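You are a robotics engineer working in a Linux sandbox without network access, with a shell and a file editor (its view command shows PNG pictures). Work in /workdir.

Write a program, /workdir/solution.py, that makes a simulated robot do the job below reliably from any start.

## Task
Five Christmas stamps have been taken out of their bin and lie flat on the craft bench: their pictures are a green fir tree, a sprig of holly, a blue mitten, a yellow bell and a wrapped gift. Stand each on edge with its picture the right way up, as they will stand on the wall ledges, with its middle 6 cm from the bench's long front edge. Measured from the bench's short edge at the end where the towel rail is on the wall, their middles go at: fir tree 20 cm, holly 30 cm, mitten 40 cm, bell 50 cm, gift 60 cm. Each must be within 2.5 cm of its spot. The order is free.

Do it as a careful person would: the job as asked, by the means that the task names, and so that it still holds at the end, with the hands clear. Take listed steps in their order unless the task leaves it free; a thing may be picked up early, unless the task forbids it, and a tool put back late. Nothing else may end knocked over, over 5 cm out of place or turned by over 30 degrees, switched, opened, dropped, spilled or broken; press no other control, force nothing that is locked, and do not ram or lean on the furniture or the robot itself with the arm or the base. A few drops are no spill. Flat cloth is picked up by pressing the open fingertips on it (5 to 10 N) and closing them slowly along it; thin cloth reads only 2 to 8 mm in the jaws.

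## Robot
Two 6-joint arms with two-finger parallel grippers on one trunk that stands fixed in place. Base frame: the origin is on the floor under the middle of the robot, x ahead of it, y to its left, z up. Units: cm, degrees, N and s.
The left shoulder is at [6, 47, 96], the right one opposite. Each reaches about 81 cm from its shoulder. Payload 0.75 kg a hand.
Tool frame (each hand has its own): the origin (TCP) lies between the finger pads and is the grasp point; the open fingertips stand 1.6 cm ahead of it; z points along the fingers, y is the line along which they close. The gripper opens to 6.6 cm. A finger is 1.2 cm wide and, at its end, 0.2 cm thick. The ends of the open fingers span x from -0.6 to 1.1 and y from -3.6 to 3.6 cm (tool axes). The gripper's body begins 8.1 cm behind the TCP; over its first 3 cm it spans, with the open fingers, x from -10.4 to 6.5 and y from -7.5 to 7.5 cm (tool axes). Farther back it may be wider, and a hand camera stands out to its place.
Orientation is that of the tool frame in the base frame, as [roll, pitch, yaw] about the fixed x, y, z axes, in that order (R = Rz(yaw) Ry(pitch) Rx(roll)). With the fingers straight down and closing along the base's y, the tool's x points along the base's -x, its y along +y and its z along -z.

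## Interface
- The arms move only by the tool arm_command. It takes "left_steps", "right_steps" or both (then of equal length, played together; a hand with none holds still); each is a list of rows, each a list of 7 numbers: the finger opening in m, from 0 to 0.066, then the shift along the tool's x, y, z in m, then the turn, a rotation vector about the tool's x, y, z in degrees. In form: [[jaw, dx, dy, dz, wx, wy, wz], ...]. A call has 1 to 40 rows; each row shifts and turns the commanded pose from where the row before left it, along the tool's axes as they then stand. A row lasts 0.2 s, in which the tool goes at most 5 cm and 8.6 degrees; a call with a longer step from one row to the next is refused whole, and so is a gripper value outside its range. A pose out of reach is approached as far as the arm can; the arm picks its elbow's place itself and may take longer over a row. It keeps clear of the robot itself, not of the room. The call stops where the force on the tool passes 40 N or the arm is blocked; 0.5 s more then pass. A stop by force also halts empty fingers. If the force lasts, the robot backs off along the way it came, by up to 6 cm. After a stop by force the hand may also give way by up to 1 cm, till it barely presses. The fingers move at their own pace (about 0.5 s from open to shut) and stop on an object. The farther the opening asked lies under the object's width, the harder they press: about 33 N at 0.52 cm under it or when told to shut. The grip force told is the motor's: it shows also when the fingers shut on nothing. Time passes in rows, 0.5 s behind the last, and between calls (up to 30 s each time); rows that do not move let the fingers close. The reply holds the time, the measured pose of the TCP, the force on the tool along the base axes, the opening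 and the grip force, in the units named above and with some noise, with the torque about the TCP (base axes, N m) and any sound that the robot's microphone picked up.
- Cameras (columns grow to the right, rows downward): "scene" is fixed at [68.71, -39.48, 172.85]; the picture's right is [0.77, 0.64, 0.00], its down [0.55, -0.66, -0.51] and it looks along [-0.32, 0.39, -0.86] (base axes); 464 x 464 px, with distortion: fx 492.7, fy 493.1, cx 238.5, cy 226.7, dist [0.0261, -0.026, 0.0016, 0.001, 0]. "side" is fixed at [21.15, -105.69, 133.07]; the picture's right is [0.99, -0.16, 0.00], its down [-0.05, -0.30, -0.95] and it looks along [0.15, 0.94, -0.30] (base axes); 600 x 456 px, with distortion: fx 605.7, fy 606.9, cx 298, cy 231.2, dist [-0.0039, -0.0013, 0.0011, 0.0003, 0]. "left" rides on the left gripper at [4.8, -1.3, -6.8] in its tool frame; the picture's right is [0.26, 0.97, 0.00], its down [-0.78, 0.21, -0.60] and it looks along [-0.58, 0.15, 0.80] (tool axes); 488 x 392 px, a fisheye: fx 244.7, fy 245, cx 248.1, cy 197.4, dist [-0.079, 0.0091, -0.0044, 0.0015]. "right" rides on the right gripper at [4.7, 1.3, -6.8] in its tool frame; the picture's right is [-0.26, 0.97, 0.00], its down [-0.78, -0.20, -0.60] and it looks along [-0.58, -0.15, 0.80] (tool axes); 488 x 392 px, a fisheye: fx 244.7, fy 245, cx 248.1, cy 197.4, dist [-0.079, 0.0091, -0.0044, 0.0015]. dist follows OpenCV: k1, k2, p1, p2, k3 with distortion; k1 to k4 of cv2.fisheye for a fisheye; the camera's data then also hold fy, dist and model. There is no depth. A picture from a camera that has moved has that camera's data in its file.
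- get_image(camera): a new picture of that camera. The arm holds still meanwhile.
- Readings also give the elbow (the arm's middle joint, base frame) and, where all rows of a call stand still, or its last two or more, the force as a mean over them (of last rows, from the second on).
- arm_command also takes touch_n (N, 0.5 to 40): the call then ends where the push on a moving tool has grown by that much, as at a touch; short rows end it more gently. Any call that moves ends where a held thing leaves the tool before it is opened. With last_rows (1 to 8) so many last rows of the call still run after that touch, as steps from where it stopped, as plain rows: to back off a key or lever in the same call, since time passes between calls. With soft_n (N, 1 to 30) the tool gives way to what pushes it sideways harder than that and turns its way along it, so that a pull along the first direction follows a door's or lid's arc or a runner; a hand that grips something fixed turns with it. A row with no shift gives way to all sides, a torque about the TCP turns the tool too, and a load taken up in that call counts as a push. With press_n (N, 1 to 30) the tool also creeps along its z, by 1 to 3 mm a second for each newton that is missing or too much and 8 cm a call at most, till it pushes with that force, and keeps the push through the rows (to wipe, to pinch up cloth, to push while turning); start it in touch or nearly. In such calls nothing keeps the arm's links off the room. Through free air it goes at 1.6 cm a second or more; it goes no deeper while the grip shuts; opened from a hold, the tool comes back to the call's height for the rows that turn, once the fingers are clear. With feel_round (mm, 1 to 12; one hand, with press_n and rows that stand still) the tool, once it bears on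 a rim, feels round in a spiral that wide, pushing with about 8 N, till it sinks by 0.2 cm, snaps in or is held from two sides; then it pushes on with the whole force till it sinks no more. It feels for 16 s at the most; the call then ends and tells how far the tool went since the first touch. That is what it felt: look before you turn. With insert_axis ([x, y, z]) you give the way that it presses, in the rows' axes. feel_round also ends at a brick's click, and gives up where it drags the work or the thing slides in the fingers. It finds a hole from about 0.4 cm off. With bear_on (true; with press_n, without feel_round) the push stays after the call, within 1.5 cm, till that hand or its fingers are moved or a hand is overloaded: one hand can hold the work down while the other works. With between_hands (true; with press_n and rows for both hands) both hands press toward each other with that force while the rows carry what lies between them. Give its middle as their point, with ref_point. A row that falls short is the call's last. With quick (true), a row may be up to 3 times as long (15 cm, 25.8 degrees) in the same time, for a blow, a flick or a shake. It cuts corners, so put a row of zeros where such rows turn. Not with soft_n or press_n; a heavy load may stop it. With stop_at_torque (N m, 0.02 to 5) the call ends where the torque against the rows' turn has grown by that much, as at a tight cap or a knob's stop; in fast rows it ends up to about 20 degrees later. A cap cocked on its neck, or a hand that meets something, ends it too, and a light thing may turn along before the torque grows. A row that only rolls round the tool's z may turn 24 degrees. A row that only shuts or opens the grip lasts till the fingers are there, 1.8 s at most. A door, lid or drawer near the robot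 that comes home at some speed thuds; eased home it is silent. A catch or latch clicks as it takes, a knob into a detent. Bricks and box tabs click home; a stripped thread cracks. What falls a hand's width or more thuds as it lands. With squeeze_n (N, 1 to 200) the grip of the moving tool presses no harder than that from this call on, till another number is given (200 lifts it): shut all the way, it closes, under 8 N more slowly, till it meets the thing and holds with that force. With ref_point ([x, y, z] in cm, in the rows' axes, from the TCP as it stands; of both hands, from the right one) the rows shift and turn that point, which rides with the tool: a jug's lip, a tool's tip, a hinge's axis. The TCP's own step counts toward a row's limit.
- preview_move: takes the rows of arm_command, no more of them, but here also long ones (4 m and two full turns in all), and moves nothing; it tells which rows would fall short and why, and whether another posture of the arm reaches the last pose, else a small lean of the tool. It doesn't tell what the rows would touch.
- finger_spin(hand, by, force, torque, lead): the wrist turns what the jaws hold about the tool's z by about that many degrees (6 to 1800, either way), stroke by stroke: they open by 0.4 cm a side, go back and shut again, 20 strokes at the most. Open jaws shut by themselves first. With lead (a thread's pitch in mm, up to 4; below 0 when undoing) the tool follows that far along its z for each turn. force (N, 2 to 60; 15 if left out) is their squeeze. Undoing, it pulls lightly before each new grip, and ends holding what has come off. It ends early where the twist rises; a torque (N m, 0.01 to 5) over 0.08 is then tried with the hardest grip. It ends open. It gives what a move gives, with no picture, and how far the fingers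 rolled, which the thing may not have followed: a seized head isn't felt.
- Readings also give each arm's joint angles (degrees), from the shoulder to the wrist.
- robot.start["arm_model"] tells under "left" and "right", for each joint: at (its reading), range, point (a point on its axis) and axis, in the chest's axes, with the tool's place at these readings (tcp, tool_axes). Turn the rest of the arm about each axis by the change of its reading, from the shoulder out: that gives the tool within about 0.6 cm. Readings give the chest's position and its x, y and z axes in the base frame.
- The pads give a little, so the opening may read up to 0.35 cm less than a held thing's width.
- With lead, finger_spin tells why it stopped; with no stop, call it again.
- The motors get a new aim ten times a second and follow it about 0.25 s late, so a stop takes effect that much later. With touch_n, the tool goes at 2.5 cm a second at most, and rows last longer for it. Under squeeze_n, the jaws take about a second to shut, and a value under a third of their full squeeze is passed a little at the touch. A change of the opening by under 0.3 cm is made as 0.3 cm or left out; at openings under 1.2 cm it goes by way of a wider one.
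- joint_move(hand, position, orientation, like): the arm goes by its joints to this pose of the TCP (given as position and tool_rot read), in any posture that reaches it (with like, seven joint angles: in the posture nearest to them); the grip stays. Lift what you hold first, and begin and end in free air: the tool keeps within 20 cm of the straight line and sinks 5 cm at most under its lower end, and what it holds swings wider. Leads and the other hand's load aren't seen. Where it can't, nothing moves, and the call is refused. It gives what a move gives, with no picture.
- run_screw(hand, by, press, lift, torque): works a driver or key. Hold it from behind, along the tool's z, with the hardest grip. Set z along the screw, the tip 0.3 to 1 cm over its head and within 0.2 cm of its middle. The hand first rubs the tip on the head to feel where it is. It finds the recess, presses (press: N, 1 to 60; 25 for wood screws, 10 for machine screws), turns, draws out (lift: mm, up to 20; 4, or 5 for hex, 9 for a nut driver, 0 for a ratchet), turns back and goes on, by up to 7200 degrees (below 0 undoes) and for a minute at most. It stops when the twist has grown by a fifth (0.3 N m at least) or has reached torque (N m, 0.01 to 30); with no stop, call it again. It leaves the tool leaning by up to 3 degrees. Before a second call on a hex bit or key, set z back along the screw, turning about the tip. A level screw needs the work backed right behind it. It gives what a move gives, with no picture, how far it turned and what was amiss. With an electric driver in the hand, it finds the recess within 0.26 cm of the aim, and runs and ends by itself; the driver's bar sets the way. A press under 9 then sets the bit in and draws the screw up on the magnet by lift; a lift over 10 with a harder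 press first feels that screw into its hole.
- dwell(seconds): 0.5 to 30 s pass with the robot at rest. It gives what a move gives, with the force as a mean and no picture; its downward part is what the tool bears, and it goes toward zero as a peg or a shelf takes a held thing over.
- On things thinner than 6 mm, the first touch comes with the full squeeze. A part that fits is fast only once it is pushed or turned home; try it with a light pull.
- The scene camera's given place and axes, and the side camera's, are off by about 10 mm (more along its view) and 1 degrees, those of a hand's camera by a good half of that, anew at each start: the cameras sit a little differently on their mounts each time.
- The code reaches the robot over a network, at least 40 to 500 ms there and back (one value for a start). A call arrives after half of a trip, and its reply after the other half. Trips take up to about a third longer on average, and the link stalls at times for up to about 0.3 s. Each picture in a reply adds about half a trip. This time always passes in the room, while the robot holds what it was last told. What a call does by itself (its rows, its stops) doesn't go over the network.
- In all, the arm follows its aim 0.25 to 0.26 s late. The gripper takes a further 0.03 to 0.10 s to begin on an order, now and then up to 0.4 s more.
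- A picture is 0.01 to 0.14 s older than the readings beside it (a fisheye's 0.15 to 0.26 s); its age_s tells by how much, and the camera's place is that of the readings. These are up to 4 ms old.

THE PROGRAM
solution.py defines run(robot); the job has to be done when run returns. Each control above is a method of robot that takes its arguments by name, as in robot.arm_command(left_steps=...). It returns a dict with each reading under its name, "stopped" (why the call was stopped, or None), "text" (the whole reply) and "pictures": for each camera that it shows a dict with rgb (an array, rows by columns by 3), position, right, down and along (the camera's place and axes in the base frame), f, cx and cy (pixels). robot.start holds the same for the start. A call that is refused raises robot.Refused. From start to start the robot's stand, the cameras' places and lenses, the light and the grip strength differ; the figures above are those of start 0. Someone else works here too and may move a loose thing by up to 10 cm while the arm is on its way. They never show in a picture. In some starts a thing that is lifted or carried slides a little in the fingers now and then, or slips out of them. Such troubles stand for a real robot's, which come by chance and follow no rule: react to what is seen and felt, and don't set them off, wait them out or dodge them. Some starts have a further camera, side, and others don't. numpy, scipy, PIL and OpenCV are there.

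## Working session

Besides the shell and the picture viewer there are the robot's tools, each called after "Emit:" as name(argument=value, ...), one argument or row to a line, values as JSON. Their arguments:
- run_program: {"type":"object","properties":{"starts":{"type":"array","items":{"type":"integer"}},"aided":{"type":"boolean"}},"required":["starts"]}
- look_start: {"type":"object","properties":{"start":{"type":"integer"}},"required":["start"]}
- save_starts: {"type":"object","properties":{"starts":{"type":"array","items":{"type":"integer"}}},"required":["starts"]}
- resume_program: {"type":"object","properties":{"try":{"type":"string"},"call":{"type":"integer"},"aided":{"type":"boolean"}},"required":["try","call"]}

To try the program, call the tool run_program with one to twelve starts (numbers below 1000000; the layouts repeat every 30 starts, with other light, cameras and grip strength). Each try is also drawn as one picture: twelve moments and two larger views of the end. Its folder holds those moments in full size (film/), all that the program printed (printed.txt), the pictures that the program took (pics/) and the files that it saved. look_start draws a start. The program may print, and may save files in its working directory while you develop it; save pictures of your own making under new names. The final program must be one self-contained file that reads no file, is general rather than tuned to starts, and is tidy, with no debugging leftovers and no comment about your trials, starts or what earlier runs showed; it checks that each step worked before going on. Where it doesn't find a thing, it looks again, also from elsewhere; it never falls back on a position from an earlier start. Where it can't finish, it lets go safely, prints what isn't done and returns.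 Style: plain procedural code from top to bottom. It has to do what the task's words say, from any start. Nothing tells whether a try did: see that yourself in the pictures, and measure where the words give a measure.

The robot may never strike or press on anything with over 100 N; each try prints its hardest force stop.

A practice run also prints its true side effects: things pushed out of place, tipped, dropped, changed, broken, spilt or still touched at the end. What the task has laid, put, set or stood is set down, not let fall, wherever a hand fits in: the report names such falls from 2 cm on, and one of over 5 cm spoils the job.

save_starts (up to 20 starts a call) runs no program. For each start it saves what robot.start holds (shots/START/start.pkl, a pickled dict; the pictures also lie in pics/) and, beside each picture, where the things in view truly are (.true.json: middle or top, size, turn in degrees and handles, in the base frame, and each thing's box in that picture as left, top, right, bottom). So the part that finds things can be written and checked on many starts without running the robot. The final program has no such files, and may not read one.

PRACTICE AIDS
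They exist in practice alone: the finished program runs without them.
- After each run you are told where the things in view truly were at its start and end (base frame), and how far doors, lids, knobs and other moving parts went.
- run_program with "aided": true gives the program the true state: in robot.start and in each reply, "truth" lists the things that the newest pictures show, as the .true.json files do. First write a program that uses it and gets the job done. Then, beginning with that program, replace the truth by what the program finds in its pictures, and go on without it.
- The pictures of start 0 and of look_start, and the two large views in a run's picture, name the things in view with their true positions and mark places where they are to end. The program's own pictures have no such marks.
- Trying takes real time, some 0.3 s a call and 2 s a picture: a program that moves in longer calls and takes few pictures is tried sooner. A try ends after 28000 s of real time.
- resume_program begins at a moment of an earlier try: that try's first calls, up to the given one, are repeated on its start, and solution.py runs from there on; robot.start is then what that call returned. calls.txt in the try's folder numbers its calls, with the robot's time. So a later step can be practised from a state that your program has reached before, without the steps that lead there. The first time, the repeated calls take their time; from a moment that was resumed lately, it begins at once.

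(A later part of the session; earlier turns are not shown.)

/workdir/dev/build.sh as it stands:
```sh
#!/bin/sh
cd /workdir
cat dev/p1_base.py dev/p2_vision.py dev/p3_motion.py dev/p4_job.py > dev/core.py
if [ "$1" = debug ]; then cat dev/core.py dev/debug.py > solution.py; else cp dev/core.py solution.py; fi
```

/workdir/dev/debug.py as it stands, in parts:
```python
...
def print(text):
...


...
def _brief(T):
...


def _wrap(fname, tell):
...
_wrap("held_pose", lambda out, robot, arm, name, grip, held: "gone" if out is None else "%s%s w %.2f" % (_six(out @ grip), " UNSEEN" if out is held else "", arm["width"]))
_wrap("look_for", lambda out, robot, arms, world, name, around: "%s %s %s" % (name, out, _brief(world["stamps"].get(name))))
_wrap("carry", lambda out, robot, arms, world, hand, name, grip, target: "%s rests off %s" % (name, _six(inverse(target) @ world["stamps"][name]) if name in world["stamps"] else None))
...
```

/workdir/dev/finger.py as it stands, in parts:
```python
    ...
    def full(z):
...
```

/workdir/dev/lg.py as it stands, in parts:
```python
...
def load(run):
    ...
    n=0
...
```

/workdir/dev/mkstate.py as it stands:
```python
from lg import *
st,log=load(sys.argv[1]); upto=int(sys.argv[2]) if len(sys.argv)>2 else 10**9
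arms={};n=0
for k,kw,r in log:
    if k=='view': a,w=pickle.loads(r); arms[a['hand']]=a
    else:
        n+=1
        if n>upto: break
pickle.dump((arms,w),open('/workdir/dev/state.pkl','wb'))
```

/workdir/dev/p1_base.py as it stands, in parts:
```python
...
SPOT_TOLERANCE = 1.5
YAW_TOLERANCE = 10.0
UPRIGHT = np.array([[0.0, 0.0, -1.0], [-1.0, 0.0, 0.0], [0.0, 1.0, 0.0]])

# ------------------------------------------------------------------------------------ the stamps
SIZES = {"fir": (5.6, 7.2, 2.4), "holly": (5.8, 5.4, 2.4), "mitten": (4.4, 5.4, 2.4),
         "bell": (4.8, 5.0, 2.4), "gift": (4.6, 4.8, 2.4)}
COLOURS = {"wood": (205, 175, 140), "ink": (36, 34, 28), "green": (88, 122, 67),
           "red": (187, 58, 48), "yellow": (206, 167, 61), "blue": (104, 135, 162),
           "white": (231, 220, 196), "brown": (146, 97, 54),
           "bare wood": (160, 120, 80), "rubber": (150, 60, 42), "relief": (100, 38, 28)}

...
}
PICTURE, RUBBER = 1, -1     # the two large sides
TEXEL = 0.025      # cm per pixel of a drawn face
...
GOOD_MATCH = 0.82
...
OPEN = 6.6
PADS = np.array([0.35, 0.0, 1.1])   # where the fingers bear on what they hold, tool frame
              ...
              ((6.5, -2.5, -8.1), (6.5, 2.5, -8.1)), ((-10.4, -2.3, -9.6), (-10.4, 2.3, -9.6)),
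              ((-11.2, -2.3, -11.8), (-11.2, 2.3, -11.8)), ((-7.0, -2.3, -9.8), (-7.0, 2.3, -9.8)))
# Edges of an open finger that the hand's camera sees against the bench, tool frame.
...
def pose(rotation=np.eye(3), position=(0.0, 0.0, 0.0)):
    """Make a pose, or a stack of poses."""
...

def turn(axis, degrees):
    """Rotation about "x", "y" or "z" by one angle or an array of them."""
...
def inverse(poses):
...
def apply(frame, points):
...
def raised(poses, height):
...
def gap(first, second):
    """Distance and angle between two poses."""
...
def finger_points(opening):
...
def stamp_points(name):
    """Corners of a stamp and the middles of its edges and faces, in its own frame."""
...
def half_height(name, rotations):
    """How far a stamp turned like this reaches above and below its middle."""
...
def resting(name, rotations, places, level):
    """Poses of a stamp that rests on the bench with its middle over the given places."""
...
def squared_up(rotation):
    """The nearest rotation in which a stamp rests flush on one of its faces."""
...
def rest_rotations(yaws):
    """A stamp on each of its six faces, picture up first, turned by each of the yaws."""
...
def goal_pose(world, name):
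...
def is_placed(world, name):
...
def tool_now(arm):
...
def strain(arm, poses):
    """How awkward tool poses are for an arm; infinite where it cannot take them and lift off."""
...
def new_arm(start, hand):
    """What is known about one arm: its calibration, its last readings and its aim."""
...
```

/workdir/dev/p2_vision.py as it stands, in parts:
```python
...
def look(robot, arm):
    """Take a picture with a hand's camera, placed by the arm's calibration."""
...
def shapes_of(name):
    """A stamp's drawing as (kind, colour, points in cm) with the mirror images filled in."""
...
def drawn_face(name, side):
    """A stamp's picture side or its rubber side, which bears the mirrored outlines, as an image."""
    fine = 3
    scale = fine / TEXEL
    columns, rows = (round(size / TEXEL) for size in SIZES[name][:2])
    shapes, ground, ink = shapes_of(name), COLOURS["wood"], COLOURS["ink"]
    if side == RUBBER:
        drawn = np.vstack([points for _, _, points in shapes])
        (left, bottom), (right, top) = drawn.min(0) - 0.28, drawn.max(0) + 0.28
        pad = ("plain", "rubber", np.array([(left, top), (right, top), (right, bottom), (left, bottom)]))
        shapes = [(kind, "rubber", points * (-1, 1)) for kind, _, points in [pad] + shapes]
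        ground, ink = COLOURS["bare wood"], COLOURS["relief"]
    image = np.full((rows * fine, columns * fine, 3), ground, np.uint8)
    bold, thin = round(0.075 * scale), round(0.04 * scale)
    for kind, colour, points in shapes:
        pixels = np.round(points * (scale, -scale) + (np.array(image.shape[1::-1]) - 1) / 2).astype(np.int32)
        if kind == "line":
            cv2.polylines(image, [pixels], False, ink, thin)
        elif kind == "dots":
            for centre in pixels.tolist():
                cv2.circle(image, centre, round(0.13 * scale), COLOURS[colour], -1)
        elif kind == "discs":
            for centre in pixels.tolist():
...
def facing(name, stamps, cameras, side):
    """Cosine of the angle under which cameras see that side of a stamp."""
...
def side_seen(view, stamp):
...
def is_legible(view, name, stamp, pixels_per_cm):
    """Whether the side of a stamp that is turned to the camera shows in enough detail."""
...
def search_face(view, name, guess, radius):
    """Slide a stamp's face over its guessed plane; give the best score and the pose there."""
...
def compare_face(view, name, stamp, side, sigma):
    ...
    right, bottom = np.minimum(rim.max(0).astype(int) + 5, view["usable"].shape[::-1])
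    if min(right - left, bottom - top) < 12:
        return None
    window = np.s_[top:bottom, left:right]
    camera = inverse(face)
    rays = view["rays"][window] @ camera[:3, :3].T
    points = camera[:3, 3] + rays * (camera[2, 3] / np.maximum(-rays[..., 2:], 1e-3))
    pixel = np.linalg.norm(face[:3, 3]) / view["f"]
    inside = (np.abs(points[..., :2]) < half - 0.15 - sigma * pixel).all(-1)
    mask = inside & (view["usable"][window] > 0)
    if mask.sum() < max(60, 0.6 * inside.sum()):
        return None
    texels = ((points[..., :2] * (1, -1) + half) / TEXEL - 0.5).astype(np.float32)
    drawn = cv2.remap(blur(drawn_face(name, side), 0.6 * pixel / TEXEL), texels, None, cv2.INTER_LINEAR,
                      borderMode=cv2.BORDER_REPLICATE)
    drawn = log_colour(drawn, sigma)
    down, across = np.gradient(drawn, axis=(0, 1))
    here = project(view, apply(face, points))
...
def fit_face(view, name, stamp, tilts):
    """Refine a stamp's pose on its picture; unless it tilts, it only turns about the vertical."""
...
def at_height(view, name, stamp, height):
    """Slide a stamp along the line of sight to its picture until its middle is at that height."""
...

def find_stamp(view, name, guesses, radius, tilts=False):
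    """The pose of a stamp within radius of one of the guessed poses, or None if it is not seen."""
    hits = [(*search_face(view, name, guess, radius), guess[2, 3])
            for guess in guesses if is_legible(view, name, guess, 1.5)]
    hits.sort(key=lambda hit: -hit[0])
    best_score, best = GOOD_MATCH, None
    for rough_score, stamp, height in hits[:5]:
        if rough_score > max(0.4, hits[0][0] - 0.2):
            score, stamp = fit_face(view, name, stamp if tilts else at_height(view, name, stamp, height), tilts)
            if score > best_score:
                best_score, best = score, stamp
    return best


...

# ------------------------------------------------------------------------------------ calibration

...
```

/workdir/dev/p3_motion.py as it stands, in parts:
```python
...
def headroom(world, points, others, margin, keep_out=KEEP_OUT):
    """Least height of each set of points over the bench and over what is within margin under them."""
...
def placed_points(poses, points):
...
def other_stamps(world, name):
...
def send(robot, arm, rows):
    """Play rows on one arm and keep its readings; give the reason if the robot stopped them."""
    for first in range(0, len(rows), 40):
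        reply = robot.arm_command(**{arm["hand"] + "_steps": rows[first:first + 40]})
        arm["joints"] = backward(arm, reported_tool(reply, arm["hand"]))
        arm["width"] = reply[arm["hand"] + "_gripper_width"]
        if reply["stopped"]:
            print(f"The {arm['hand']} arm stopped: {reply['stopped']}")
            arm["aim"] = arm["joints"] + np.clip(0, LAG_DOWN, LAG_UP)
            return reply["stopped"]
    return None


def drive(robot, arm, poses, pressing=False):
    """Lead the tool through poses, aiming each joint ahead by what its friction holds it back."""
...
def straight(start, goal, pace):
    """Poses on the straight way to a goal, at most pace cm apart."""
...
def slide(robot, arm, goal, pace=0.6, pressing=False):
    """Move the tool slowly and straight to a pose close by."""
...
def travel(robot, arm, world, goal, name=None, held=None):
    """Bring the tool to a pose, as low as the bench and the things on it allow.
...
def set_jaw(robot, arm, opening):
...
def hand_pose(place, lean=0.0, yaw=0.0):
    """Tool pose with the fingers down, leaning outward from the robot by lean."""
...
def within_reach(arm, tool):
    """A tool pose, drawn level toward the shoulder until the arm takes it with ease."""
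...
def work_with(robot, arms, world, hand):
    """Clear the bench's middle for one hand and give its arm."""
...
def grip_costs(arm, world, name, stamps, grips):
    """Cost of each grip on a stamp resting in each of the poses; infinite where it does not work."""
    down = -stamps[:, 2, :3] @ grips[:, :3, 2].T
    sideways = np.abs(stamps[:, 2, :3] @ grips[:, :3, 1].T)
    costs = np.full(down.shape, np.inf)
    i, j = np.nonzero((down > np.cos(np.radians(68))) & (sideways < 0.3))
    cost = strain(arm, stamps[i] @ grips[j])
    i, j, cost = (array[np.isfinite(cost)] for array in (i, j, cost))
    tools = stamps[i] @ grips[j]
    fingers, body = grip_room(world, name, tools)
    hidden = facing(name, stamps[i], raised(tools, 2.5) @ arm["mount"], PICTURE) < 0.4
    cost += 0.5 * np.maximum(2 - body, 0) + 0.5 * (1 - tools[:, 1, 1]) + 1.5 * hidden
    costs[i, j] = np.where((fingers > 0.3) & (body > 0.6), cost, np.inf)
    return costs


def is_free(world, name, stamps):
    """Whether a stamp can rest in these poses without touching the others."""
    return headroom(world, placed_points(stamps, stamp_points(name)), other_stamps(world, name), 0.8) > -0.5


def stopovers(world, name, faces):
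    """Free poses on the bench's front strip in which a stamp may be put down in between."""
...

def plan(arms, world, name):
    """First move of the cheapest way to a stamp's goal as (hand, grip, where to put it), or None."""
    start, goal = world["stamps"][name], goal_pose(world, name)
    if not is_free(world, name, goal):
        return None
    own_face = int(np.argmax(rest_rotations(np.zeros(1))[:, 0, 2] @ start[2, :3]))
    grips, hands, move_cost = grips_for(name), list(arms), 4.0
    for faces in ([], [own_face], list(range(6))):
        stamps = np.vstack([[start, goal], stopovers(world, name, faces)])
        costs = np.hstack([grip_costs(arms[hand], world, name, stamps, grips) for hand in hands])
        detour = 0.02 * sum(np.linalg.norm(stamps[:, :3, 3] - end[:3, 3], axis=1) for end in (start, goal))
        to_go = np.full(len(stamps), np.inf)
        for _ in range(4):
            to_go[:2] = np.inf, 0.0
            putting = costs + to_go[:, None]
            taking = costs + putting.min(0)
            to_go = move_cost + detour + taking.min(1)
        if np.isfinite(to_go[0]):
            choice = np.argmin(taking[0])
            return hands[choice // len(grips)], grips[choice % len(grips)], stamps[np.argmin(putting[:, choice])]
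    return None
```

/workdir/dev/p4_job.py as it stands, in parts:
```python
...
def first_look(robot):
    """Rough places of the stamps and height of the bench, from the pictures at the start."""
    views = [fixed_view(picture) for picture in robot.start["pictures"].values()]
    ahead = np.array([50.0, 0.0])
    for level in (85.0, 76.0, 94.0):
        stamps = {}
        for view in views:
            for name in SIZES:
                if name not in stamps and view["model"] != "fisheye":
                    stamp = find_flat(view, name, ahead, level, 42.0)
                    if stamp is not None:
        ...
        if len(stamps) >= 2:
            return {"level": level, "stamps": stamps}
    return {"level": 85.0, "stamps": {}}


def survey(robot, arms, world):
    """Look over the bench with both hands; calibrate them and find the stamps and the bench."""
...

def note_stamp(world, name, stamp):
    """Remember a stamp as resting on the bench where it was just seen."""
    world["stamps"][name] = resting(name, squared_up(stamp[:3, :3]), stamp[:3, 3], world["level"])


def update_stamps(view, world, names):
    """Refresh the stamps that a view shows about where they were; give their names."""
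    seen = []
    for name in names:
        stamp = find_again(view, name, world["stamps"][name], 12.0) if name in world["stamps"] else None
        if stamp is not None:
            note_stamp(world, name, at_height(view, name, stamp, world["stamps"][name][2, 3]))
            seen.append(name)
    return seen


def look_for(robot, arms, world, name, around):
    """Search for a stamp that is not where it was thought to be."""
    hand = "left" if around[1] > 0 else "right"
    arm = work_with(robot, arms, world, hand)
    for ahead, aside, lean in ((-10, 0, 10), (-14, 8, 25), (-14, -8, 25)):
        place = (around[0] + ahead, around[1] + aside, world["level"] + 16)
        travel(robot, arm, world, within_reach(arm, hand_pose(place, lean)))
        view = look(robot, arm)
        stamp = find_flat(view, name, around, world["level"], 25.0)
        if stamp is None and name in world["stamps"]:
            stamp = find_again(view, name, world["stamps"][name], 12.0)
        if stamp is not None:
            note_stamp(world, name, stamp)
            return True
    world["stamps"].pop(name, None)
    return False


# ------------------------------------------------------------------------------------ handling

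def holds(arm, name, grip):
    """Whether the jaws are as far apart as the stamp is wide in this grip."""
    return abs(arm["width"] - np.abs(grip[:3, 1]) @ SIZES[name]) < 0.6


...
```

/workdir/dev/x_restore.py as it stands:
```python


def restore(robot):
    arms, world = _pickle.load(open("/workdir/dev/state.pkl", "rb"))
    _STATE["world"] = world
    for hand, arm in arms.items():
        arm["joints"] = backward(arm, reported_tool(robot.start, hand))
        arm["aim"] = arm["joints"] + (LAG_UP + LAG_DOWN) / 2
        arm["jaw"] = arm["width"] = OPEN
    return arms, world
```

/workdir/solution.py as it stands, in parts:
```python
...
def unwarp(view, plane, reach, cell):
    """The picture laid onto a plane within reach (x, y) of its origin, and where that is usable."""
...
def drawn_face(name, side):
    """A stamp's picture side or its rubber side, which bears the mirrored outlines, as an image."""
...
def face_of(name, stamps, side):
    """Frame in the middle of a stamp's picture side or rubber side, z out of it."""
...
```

```bash
cd /workdir && python - <<'EOF'
p='dev/p2_vision.py'; s=open(p).read()
a=s.index('def find_stamp'); b=s.index('# ------------------------------------------------------------------------------------ calibration')
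s=s[:a]+'''def match_stamp(view, name, guesses, radius, tilts=False):
    """Best score and pose of a stamp within radius of one of the guessed poses."""
    hits = [(*search_face(view, name, guess, radius), guess[2, 3])
            for guess in guesses if is_legible(view, name, guess, 1.5)]
    hits.sort(key=lambda hit: -hit[0])
    fits = [fit_face(view, name, stamp if tilts else at_height(view, name, stamp, height), tilts)
            for score, stamp, height in hits[:6] if score > max(0.4, hits[0][0] - 0.2)]
    return max(fits, key=lambda fit: fit[0], default=(0.0, None))


def find_stamp(view, name, guesses, radius, tilts=False):
    """The pose of a stamp within radius of one of the guessed poses, or None if it is not seen."""
    score, stamp = match_stamp(view, name, guesses, radius, tilts)
    return stamp if score > GOOD_MATCH else None


def find_again(view, name, stamp, radius=3.0):
    """Find a stamp that rests about where and how it was last known to."""
    guesses = pose(turn("z", np.array([0, -12, 12])) @ stamp[:3, :3], stamp[:3, 3])
    return find_stamp(view, name, guesses, radius)


def find_flat(view, name, around, level, radius):
    """Find a stamp that lies picture up, however it is turned."""
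    rotations = rest_rotations(np.arange(0, 360, 15))[0]
    return find_stamp(view, name, resting(name, rotations, around, level), radius)


def find_anyhow(view, world, name, around, radius):
    """Find a stamp on the bench near a place, whichever face it rests on; None if it is not seen."""
    best_score, best = GOOD_MATCH, None
    for rotations in rest_rotations(np.arange(0, 360, 15)):
        guesses = resting(name, rotations, around, world["level"])
        if abs(rotations[0, 2, 2]) < 0.5:
            depths = np.linspace(-radius, radius, int(radius / 2.5) * 2 + 1)
            guesses = np.vstack([guesses @ pose(position=(0, 0, depth)) for depth in depths])
        score, stamp = match_stamp(view, name, guesses, radius)
        if score > best_score and is_legible(view, name, stamp, 3.0):
            best_score, best = score, at_height(view, name, stamp, guesses[0, 2, 3])
    return best


'''+s[b:]
open(p,'w').write(s)

p='dev/p1_base.py'; s=open(p).read()
s=s.replace('''((-7.0, -2.3, -9.8), (-7.0, 2.3, -9.8)))''','''((-7.0, -2.3, -9.8), (-7.0, 2.3, -9.8)),
              ((3.2, -3.0, -14.0), (3.2, -3.0, -23.0)), ((3.2, 3.0, -14.0), (3.2, 3.0, -23.0)))''')
open(p,'w').write(s)

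p='dev/p4_job.py'; s=open(p).read()
a=s.index('def note_stamp')
s=s[:a]+'''def note_stamp(world, name, stamp):
    """Remember a stamp as resting on the bench where it was just seen."""
    world["stamps"][name] = resting(name, squared_up(stamp[:3, :3]), stamp[:3, 3], world["level"])


def refresh_stamps(view, world, names):
    """Follow those of the stamps whose pictures a view shows clearly, in case they were shifted."""
    for name in names:
        known = world["stamps"][name]
        stamp = find_again(view, name, known, 12.0) if side_seen(view, known) == PICTURE else None
        if stamp is not None and is_legible(view, name, stamp, 4.0):
            note_stamp(world, name, at_height(view, name, stamp, known[2, 3]))


def look_at(robot, arms, world, place, heading, hands):
    """Look at a place on the bench along a heading with one of the hands; None if none can."""
    tool = hand_pose((*(place[:2] - 4 * turn("z", heading)[:2, 0]), world["level"] + 11), 20, heading)
    tools = {hand: within_reach(arms[hand], tool) for hand in hands}
    costs = {hand: strain(arms[hand], tools[hand]) + gap(tool, tools[hand])[0] for hand in hands}
    hand = min(costs, key=costs.get)
    if not np.isfinite(costs[hand]):
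        return None
    arm = work_with(robot, arms, world, hand)
    travel(robot, arm, world, tools[hand])
    return look(robot, arm)


def look_for(robot, arms, world, name, around):
    """Search for a stamp from all sides, first near a place and then along the bench."""
    world["stamps"].pop(name, None)
    for arm in arms.values():
        height = tool_now(arm)[2, 3] - world["level"]
        if height < 10:
            slide(robot, arm, raised(tool_now(arm), 11 - height), 1.0)
    strip = apply(world["bench"], np.array([(14.0, -along, 0.0) for along in (40, 18, 62, 84)]))
    for place in (around, *strip):
        for heading in (0, 60, -60, 140, -140):
            view = look_at(robot, arms, world, place, heading, list(arms))
            stamp = None if view is None else find_anyhow(view, world, name, place, 13.0)
            if stamp is not None and is_free(world, name, stamp, -0.8):
                note_stamp(world, name, stamp)
                return
    print(f"The {name} stamp is nowhere to be seen.")


def confirm(robot, arms, world, view, name):
    """See how a stamp really rests; search for it if the view does not show it near its place."""
    place = world["stamps"][name][:3, 3]
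    stamp = None if view is None else find_anyhow(view, world, name, place, 3.0)
    if stamp is None:
        look_for(robot, arms, world, name, place)
    else:
        note_stamp(world, name, stamp)


def inspect_row(robot, arms, world):
    """Draw both hands back to where they overlook the row, and check every stamp from there."""
    views = []
    for hand, along in (("left", 22.0), ("right", 58.0)):
        tool = world["bench"] @ hand_pose((-4.0, -along, 16.0), 35)
        travel(robot, arms[hand], world, within_reach(arms[hand], tool))
    for arm in arms.values():
        views.append(look(robot, arm))
    unseen = []
    for name, known in list(world["stamps"].items()):
        nearest_first = sorted(views, key=lambda view: gap(view["pose"], known)[0])
        sightings = (find_anyhow(view, world, name, known[:3, 3], 3.0) for view in nearest_first)
        stamp = next((stamp for stamp in sightings if stamp is not None), None)
        if stamp is None:
            unseen.append(name)
        else:
            note_stamp(world, name, stamp)
    for name in unseen:
        look_for(robot, arms, world, name, world["stamps"][name][:3, 3])


# ------------------------------------------------------------------------------------ handling

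def holds(arm, name, grip):
    """Whether the jaws are as far apart as the stamp is wide in this grip."""
    return abs(arm["width"] - np.abs(grip[:3, 1]) @ SIZES[name]) < 0.6


def has_moved(world, name, stamp):
    """Whether a stamp is now known to be so far from that pose that its plan no longer holds."""
    if name not in world["stamps"]:
        return True
    distance, angle = gap(stamp, world["stamps"][name])
    return distance > 2 or angle > 8


def line_up(robot, arms, world, hand, name, grip, hover):
    """Bring the open fingers to hover over a stamp, guided by the camera; tell whether they are."""
    planned = world["stamps"][name]
    arm = work_with(robot, arms, world, hand)
    camera = raised(planned @ grip, hover + 1.0) @ arm["mount"]
    in_sight = facing(name, planned, camera, PICTURE) > 0.25
    if not in_sight:
        normal = planned[:3, 2]
        heading = np.degrees(np.arctan2(-normal[1], -normal[0])) if abs(normal[2]) < 0.5 else 0.0
        confirm(robot, arms, world, look_at(robot, arms, world, planned[:3, 3], heading, [hand]), name)
        if has_moved(world, name, planned):
            return False
        work_with(robot, arms, world, hand)
    if not travel(robot, arm, world, raised(world["stamps"][name] @ grip, hover + 2.5)):
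        return False
    for attempt in range(5):
        if in_sight:
            view = look(robot, arm)
            if attempt == 0:
                refresh_stamps(view, world, other_stamps(world, name))
            stamp = find_again(view, name, world["stamps"][name])
            if stamp is None:
                look_for(robot, arms, world, name, planned[:3, 3])
                return False
            note_stamp(world, name, stamp)
            if has_moved(world, name, planned):
                return False
        above = raised(world["stamps"][name] @ grip, hover)
        off = (inverse(tool_now(arm)) @ above)[:3, 3]
        if attempt and abs(off[1]) < 0.15 and np.linalg.norm(off) < 0.6:
            break
        slide(robot, arm, above)
    return True


def pick(robot, arms, world, hand, name, grip):
    """Lower the fingers around a stamp and close them; tell whether they hold it."""
    arm, stamp = arms[hand], world["stamps"][name]
    hover = stamp[2, 3] + half_height(name, stamp) + 1.0 - apply(stamp @ grip, finger_points(OPEN))[:, 2].min()
    if not line_up(robot, arms, world, hand, name, grip, hover):
        return False
    tool = world["stamps"][name] @ grip
    for _ in range(2):
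        if not slide(robot, arm, tool) or gap(tool_now(arm), tool)[0] < 0.4:
            break
    if gap(tool_now(arm), tool)[0] < 0.8:
        set_jaw(robot, arm, 0.0)
        if holds(arm, name, grip):
            return True
        set_jaw(robot, arm, OPEN)
    print(f"The grip on the {name} stamp failed.")
    world["failed grips"].append(tool)
    look_for(robot, arms, world, name, stamp[:3, 3])
    return False


def held_pose(robot, arm, name, grip, held):
    """The stamp's pose in the tool's frame as the camera sees it now, or None if it is gone."""
    if not holds(arm, name, grip):
        return None
    if facing(name, held, arm["mount"], PICTURE) < 0.3:
        return held
    view, tool = look(robot, arm), tool_now(arm)
    for swing in (0, -15, 15, -30, 30):
        guess = tool @ pose(turn("y", swing), PADS) @ pose(position=-PADS) @ held
        stamp = find_stamp(view, name, [guess], 2.5, tilts=True)
        if stamp is not None:
            return inverse(tool) @ stamp
    return held


def set_down(robot, arm, tool):
    """Lower a held stamp until the bench keeps the hand from following."""
    for depth in (0.5, 0.9, 1.3, 1.7):
        moved = slide(robot, arm, raised(tool, -depth), 0.4, pressing=True)
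        if not moved or tool_now(arm)[2, 3] > tool[2, 3] - depth + 0.25:
            return


def let_go(robot, arm):
    """Open the fingers and draw them back from the stamp along their length, then up."""
    set_jaw(robot, arm, OPEN)
    back = tool_now(arm) @ pose(position=(0, 0, -3.5))
    drive(robot, arm, np.vstack([straight(tool_now(arm), back, 0.5), straight(back, raised(back, 3.0), 1.0)]))


def carry(robot, arms, world, hand, name, grip, target):
    """Lift the gripped stamp, carry it to the target pose, set it down and see how it rests."""
    arm, held = arms[hand], inverse(grip)
    slide(robot, arm, raised(tool_now(arm), 1.5))
    for attempt in range(6):
        last = held
        held = held_pose(robot, arm, name, grip, held)
        if held is None:
            print(f"The {name} stamp slipped out of the fingers.")
            around = (tool_now(arm) @ last)[:3, 3]
            let_go(robot, arm)
            look_for(robot, arms, world, name, around)
            return
        distance, angle = gap(tool_now(arm) @ held, raised(target, 1.3))
        if distance < 0.9 and angle < 3:
            break
        if attempt == 4 or gap(held, inverse(grip))[1] > 12:
            target = nearest_rest(arm, world, name, inverse(held), target)
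        travel(robot, arm, world, raised(target, 1.3) @ inverse(held), name, held)
    set_down(robot, arm, target @ inverse(held))
    note_stamp(world, name, tool_now(arm) @ held)
    let_go(robot, arm)
    confirm(robot, arms, world, look(robot, arm), name)


def next_move(arms, world, current):
    """The stamp to move next with its plan: the one in work, else the farthest from the arms."""
    def distance(name):
        return min(np.linalg.norm(world["stamps"][name][:3, 3] - arm["shoulder"]) for arm in arms.values())

    waiting = [name for name in world["stamps"] if not is_placed(world, name)]
    for name in sorted(waiting, key=lambda name: (name != current, -distance(name))):
        move = plan(arms, world, name)
        if move is not None:
            return name, move
    return None, None


def stand_stamps(robot, arms, world):
    """Move stamps until an inspection of the row leaves nothing more that can be done."""
    middle = apply(world["bench"], np.array([18.0, -44.0, 0.0]))
    name, inspected = None, False
    for _ in range(MAX_ROUNDS):
        name, move = next_move(arms, world, name)
        if move is not None:
            hand, grip, target = move
            if pick(robot, arms, world, hand, name, grip):
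                carry(robot, arms, world, hand, name, grip, target)
        elif inspected:
            return
        else:
            for missing in [name for name in SIZES if name not in world["stamps"]]:
                look_for(robot, arms, world, missing, middle)
            inspect_row(robot, arms, world)
        inspected = move is None
    inspect_row(robot, arms, world)


def run(robot):
    arms = {hand: new_arm(robot.start, hand) for hand in ("right", "left")}
    world = first_look(robot)
    if not survey(robot, arms, world):
        print("Not done: the bench and the stamps could not be made out; no stamp was moved.")
        return
    stand_stamps(robot, arms, world)
    missing = [name for name in SIZES if not is_placed(world, name)]
    print("Not on their spots: " + ", ".join(missing) if missing else "All five stamps stand on their spots.")
'''
s=s.replace('''            return {"level": level, "stamps": stamps}
    return {"level": 85.0, "stamps": {}}''','''            return {"level": level, "stamps": stamps, "failed grips": []}
    return {"level": 85.0, "stamps": {}, "failed grips": []}''')
open(p,'w').write(s)

p='dev/p1_base.py'; s=open(p).read()
s=s.replace('YAW_TOLERANCE = 10.0\n','YAW_TOLERANCE = 10.0\nMAX_ROUNDS = 40\n')
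open(p,'w').write(s)

p='dev/p3_motion.py'; s=open(p).read()
s=s.replace('''def is_free(world, name, stamps):
    """Whether a stamp can rest in these poses without touching the others."""
    return headroom(world, placed_points(stamps, stamp_points(name)), other_stamps(world, name), 0.8) > -0.5
''','''def is_free(world, name, stamps, margin=0.8):
    """Whether a stamp in these poses keeps that margin from the other stamps."""
    points = placed_points(stamps, stamp_points(name))
    return headroom(world, points, other_stamps(world, name), margin, ()) > -1.5
''')
s=s.replace('''    costs[i, j] = np.where(''','''    for failed in world["failed grips"]:
        cost += 3.0 * (np.abs(tools - failed).max(-1)[:, :3].max(-1) < 0.8)
    costs[i, j] = np.where(''')
s=s.replace('''def plan(arms''','''def nearest_rest(arm, world, name, grip, wanted):
    """The pose most like the wanted one in which the hand can put down a stamp held in this grip."""
    stamps = np.vstack([[wanted], stopovers(world, name, list(range(6)))])
    costs = grip_costs(arm, world, name, stamps, grip[None])[:, 0] + np.abs(stamps - wanted).sum((1, 2))
    if np.isfinite(costs.min()):
        return stamps[np.argmin(costs)]
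    held = tool_now(arm) @ inverse(grip)
    return resting(name, squared_up(held[:3, :3]), held[:3, 3], world["level"])


def plan(arms''')
s=s.replace('''        reply = robot.arm_command(**{arm["hand"] + "_steps": rows[first:first + 40]})
''','''        try:
            reply = robot.arm_command(**{arm["hand"] + "_steps": rows[first:first + 40]})
        except robot.Refused as refusal:
            reply = dict(robot.dwell(seconds=0.5), stopped=f"refused ({refusal})")
''')
open(p,'w').write(s)
p='dev/debug.py'; s=open(p).read()
s=s.replace('''_wrap("look_for", lambda out, robot, arms, world, name, around: "%s %s %s" % (name, out, _brief(world["stamps"].get(name))))''','''_wrap("look_for", lambda out, robot, arms, world, name, around: "%s %s" % (name, _brief(world["stamps"].get(name))))
_wrap("inspect_row", lambda out, robot, arms, world: " ".join("%s %.2f/%.0f" % (n, *gap(T, goal_pose(world, n))) for n, T in world["stamps"].items()))''')
open(p,'w').write(s)
EOF
sed -i 's/globals()\["update_stamps"\] = .*/globals()["confirm"] = lambda *a: None; world["failed grips"] = []/' dev/x_down.py
sh dev/build.sh debug; cat dev/core.py dev/debug.py dev/x_restore.py dev/x_down.py > solution.py
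```

```text
(no output)
```

Emit:
resume_program(
  try="006_start3",
  call=146,
  aided=true,
)

```text
start 3: the program ran to its end; ended at 652 s after 90 calls; force stops 0; side effects: none; picture: runs/009_start3/film.png
truly, at the start (base frame, cm): fir stamp middle [44.8, -6.5, 87.2], turned -96.0 degrees; holly stamp middle [46.0, 4.4, 87.2], turned -96.0 degrees; mitten stamp middle [42.8, -28.5, 87.2], turned -96.0 degrees; bell stamp middle [43.7, -17.5, 87.2], turned -96.0 degrees; gift stamp middle [41.4, -39.4, 87.2], turned -96.0 degrees; stamp brush middle [53.3, -32.5, 87.7], turned -88.0 degrees; leaf stamp middle [51.7, -48.4, 87.2], turned -86.0 degrees; greeting stamp middle [51.4, -62.4, 87.2], turned -100.0 degrees; daisy stamp middle [62.6, -50.5, 87.2], turned -91.0 degrees; star stamp middle [61.6, -60.4, 87.2], turned -108.0 degrees; thanks stamp middle [69.2, -29.0, 87.6], turned -3.0 degrees; small card middle [57.8, -11.3, 86.1], turned -8.0 degrees; bin lid middle [76.2, -34.2, 93.2], turned -6.0 degrees
truly, at the end (base frame, cm): fir stamp middle [39.5, 17.2, 87.2], turned 95.0 degrees; holly stamp middle [31.8, -2.6, 88.7], turned -95.0 degrees; mitten stamp middle [36.2, -20.6, 87.2], turned 75.0 degrees; bell stamp middle [34.5, -32.6, 87.2], turned 105.0 degrees; gift stamp middle [33.9, -42.6, 87.2], turned 85.0 degrees; leaf stamp middle [51.7, -48.4, 87.2], turned -86.0 degrees; greeting stamp middle [51.4, -62.4, 87.2], turned -100.0 degrees; stamp brush middle [53.3, -32.5, 87.7], turned -88.0 degrees; daisy stamp middle [62.6, -50.5, 87.2], turned -91.0 degrees; star stamp middle [61.6, -60.4, 87.2], turned -108.0 degrees
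truly, parts that move: top paper cabinet drawer slides from 0 (shut) to 605 (open) mm: 0 at the start, 0 to 0 on the way, 0 at the end; embossing plate turns from -1 (shut) to 98 (open) degrees: -1 at the start, -1 to -1 on the way, -1 at the end; press bed slides from 0 (shut) to 200 (open) mm: 0 at the start, 0 to 0 on the way, 0 at the end; second paper cabinet drawer slides from 0 (shut) to 605 (open) mm: 0 at the start, 0 to 0 on the way, 0 at the end; press roller turns from 0 (shut) to 360 (open) degrees: 0 at the start, 0 to 0 on the way, 0 at the end; sprung roller bearing slides from 0 (shut) to 3 (open) mm: -0 at the start, -0 to -0 on the way, -0 at the end
[  0] fir left 6.39
[ 23] holly right inf
[ 23] gift right 5.56
[ 46] bell right 5.41
[ 68] mitten right 4.96
```

```bash
cd /workdir
cat > /tmp/b.py <<'EOF'
import sys; sys.path.insert(0,'/workdir/dev')
from lg import *
st,log=load('009_start3')
tiles={}
for n,v,arm,world,tr in views(log):
    name='fir' if n<=23 else 'gift' if n<=46 else 'bell' if n<=68 else 'mitten'
    T=world['stamps'][name]
    if T[2,2]<-0.9:
        img,us,g=unwarp(v,face_of(name,T,-1),(4.2,4.2),0.03)
        h=np.array(SIZES[name][:2])/2
        img=img.copy(); c=(np.array(img.shape[1::-1])-1)/2
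        cv2.rectangle(img,tuple((c-h/0.03).astype(int)),tuple((c+h/0.03).astype(int)),(0,255,255),1)
        tiles.setdefault(name,[]).append(img)
for n,t in tiles.items():
    d=cv2.resize(drawn_face(n,-1),None,fx=.025/.03,fy=.025/.03); z=np.zeros_like(t[0]); o=(np.array(z.shape[:2])-d.shape[:2])//2; z[o[0]:o[0]+d.shape[0],o[1]:o[1]+d.shape[1]]=d; t.append(z)
M=np.vstack([np.hstack(t[-5:]) for t in tiles.values()])
cv2.imwrite('view/back.png',M[...,::-1])
EOF
python /tmp/b.py
```

```text
(no output)
```

View /workdir/view/back.png

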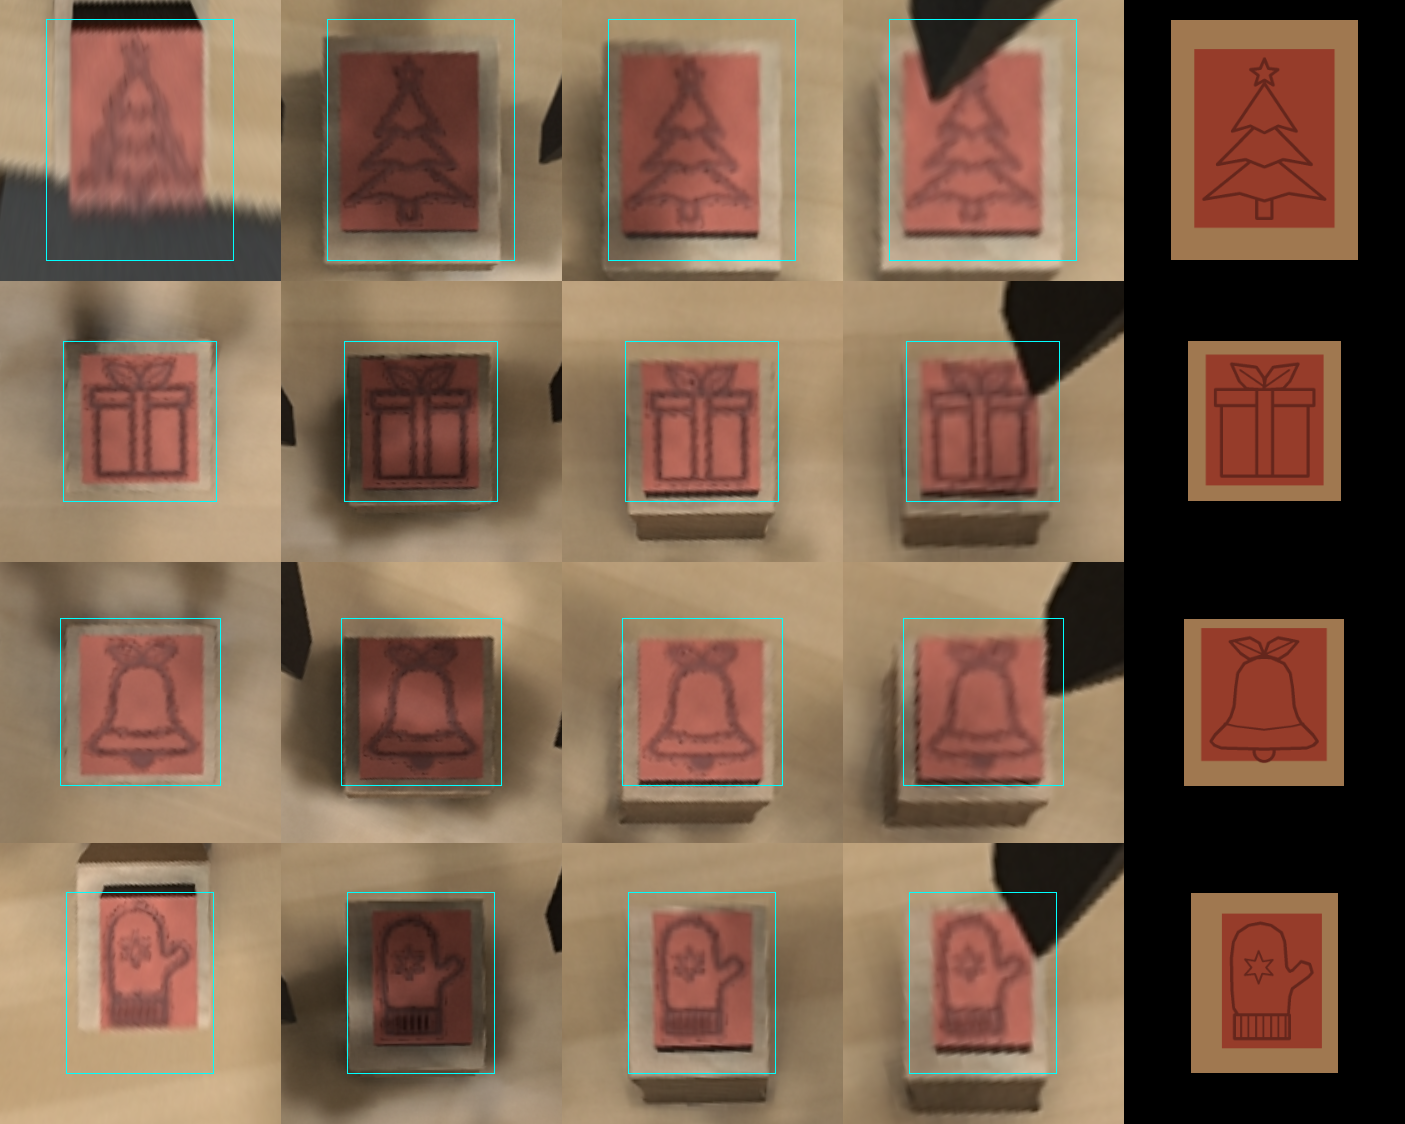

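```bash
cd /workdir && python - <<'EOF'
p='dev/p1_base.py'; s=open(p).read()
s=s.replace('''           "bare wood": (160, 120, 80), "rubber": (150, 60, 42), "relief": (100, 38, 28)}''','''           "bare wood": (170, 140, 108), "rubber": (180, 92, 80), "relief": (122, 70, 66)}''')
s=s.replace('''PICTURE, RUBBER = 1, -1 ''','''# Opposite corners of the rubber pad, seen from the rubber side.
RUBBER_PADS = {"fir": ((-2.05, -2.62), (2.05, 2.68)), "holly": ((-2.28, -2.58), (2.28, 1.65)),
               "mitten": ((-1.25, -1.92), (1.7, 2.05)), "bell": ((-1.85, -2.0), (1.85, 2.2)),
               "gift": ((-1.73, -1.9), (1.73, 1.96))}
PICTURE, RUBBER = 1, -1 ''')
open(p,'w').write(s)
p='dev/p2_vision.py'; s=open(p).read()
s=s.replace('''        drawn = np.vstack([points for _, _, points in shapes])
        (left, bottom), (right, top) = drawn.min(0) - 0.28, drawn.max(0) + 0.28
        pad = ("plain", "rubber", np.array([(left, top), (right, top), (right, bottom), (left, bottom)]))
        shapes = [(kind, "rubber", points * (-1, 1)) for kind, _, points in [pad] + shapes]
        ground, ink = COLOURS["bare wood"], COLOURS["relief"]
    image = np.full((rows * fine, columns * fine, 3), ground, np.uint8)
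    bold, thin = round(0.075 * scale), round(0.04 * scale)
''','''        (left, bottom), (right, top) = RUBBER_PADS[name]
        pad = ("plain", "rubber", np.array([(left, top), (right, top), (right, bottom), (left, bottom)]))
        shapes = [pad] + [(kind, "relief" if colour == "ink" else "rubber", points * (-1, 1))
                          for kind, colour, points in shapes]
        ground, ink, pen = COLOURS["bare wood"], COLOURS["relief"], 0.17
    image = np.full((rows * fine, columns * fine, 3), ground, np.uint8)
    bold, thin = round(pen * scale), round(0.55 * pen * scale)
''')
s=s.replace('''    shapes, ground, ink = shapes_of(name), COLOURS["wood"], COLOURS["ink"]''','''    shapes, ground, ink, pen = shapes_of(name), COLOURS["wood"], COLOURS["ink"], 0.075''')
s=s.replace('''    inside = (np.abs(points[..., :2]) < half - 0.15 - sigma * pixel).all(-1)
''','''    low, high = (0.15 - half, half - 0.15) if side == PICTURE else np.array(RUBBER_PADS[name])
    inside = ((points[..., :2] > low + sigma * pixel) & (points[..., :2] < high - sigma * pixel)).all(-1)
''')
open(p,'w').write(s)
EOF
sh dev/build.sh debug
cat > dev/t_back.py <<'EOF'
from lg import *
def cases():
    st,log=load('007_start1')
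    for name,(n,v,arm,world,tr) in zip([n for n in SIZES for _ in (0,1)],views(log)):
        if name!='mitten': yield name,v,world
    st,log=load('009_start3')
    for n,v,arm,world,tr in views(log):
        name='fir' if n<=23 else 'gift' if n<=46 else 'bell' if n<=68 else 'mitten'
        if world['stamps'][name][2,2]<-0.9: yield name,v,world
if __name__=='__main__':
  for name,v,world in cases():
    T=world['stamps'][name]; out=[]
    for roll in (0,90,180,270):
        G=resting(name,T[:3,:3]@turn('z',roll),T[:3,3],world['level'])
        r,S=search_face(v,name,G,3.0); sc,S=fit_face(v,name,at_height(v,name,S,G[2,3]),False)
        out.append('%.2f/%.2f'%(r,sc))
        if roll==0: e=(S-T)[:3,3],round(gap(S,T)[1])
    oth=[]
    for o in SIZES:
        if o!=name:
            G=resting(o,T[:3,:3],T[:3,3],world['level']); r,S=search_face(v,o,G,3.0); oth.append(fit_face(v,o,S,False)[0])
    print(name,'%.2f'%facing(name,T,v['pose'],-1),*out,*e,np.array(oth))
EOF
cd dev; python t_back.py
```

```text
fir 0.93 0.55/0.67 0.31/0.17 0.49/0.21 0.30/0.14 [ 0.21 -0.1  -0.03] 2 [0.08 0.03 0.26 0.19]
fir 0.85 0.56/0.65 0.34/0.13 0.51/0.25 0.32/0.16 [ 0.24 -0.06 -0.01] 2 [0.09 0.07 0.26 0.15]
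holly 0.91 0.46/0.67 0.54/0.11 0.53/0.07 0.54/0.13 [-0.4  -0.1  -0.32] 0 [0.   0.12 0.07 0.29]
holly 0.84 0.44/0.65 0.53/0.12 0.51/0.08 0.53/0.12 [-0.56 -0.05 -0.58] 1 [0.   0.15 0.27 0.15]
bell 0.92 0.40/0.58 0.32/0.01 0.33/0.21 0.34/0.04 [ 0.24  0.04 -0.16] 3 [0.01 0.17 0.13 0.23]
bell 0.83 0.39/0.69 0.33/0.02 0.32/0.28 0.34/0.24 [ 0.07  0.04 -0.16] 2 [0.03 0.22 0.27 0.17]
gift 0.91 0.44/0.68 0.38/0.35 0.31/0.33 0.38/0.16 [0.27 0.06 0.01] 1 [-0.03  0.11  0.37  0.24]
gift 0.83 0.47/0.76 0.39/0.16 0.37/0.31 0.35/0.22 [-0.41  0.09 -0.28] 1 [0.1  0.18 0.3  0.09]
fir 0.25 0.48/0.18 0.23/0.21 0.47/-0.11 0.24/0.15 [6.24 1.47 1.81] 0 [-0.03  0.07  0.11 -0.07]
fir 0.87 0.87/0.83 0.38/0.10 0.83/0.23 0.39/0.03 [-0.02  0.41 -0.07] 0 [0.06 0.1  0.08 0.07]
fir 0.75 0.85/0.85 0.38/0.10 0.81/0.12 0.36/0.03 [-0.12  0.39  0.01] 0 [ 0.13 -0.04  0.35  0.22]
fir 0.79 0.59/0.86 0.34/0.07 0.58/0.21 0.37/0.22 [-0.26  0.36  0.27] 0 [0.09 0.13 0.28 0.14]
gift 0.98 0.88/0.89 0.53/0.02 0.78/0.33 0.48/0.35 [ 0.03  0.01 -0.12] 1 [0.09 0.08 0.24 0.03]
gift 0.91 0.67/0.86 0.36/0.16 0.55/0.31 0.39/0.23 [ 0.03  0.03 -0.14] 0 [0.02 0.15 0.35 0.18]
gift 0.79 0.79/0.91 0.52/0.23 0.67/0.44 0.55/0.18 [-0.06  0.05 -0.05] 1 [ 0.17  0.09 -0.05 -0.03]
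gift 0.78 0.57/0.55 0.46/0.22 0.50/0.51 0.40/0.30 [-1.13  0.4   1.08] 1 [ 0.32  0.18  0.01 -0.15]
bell 0.98 0.88/0.84 0.38/0.17 0.81/0.14 0.40/0.23 [-0.17 -0.1  -0.16] 0 [0.18 0.11 0.19 0.1 ]
bell 0.92 0.58/0.78 0.31/0.05 0.55/0.18 0.31/0.17 [-0.13 -0.08 -0.19] 0 [0.03 0.11 0.22 0.16]
bell 0.79 0.79/0.89 0.41/0.17 0.77/0.22 0.42/0.22 [-0.19 -0.04 -0.08] 0 [0.09 0.15 0.21 0.1 ]
bell 0.78 0.60/0.88 0.38/0.29 0.56/0.23 0.36/0.24 [-0.29  0.02  0.1 ] 0 [0.18 0.02 0.16 0.12]
mitten 0.56 0.73/0.22 0.42/0.09 0.65/0.03 0.43/0.12 [ 1.57 -0.59  0.61] 2 [0.05 0.02 0.01 0.17]
mitten 0.92 0.74/0.73 0.43/0.15 0.69/0.02 0.43/0.13 [ 0.36  0.13 -0.33] 0 [0.09 0.08 0.14 0.11]
mitten 0.79 0.84/0.86 0.48/0.10 0.77/0.02 0.44/0.22 [ 0.39  0.15 -0.25] 1 [ 0.02  0.08  0.27 -0.02]
mitten 0.78 0.67/0.71 0.27/0.06 0.47/0.26 0.45/0.21 [-0.2   0.32  0.41] 1 [0.01 0.22 0.32 0.22]
```

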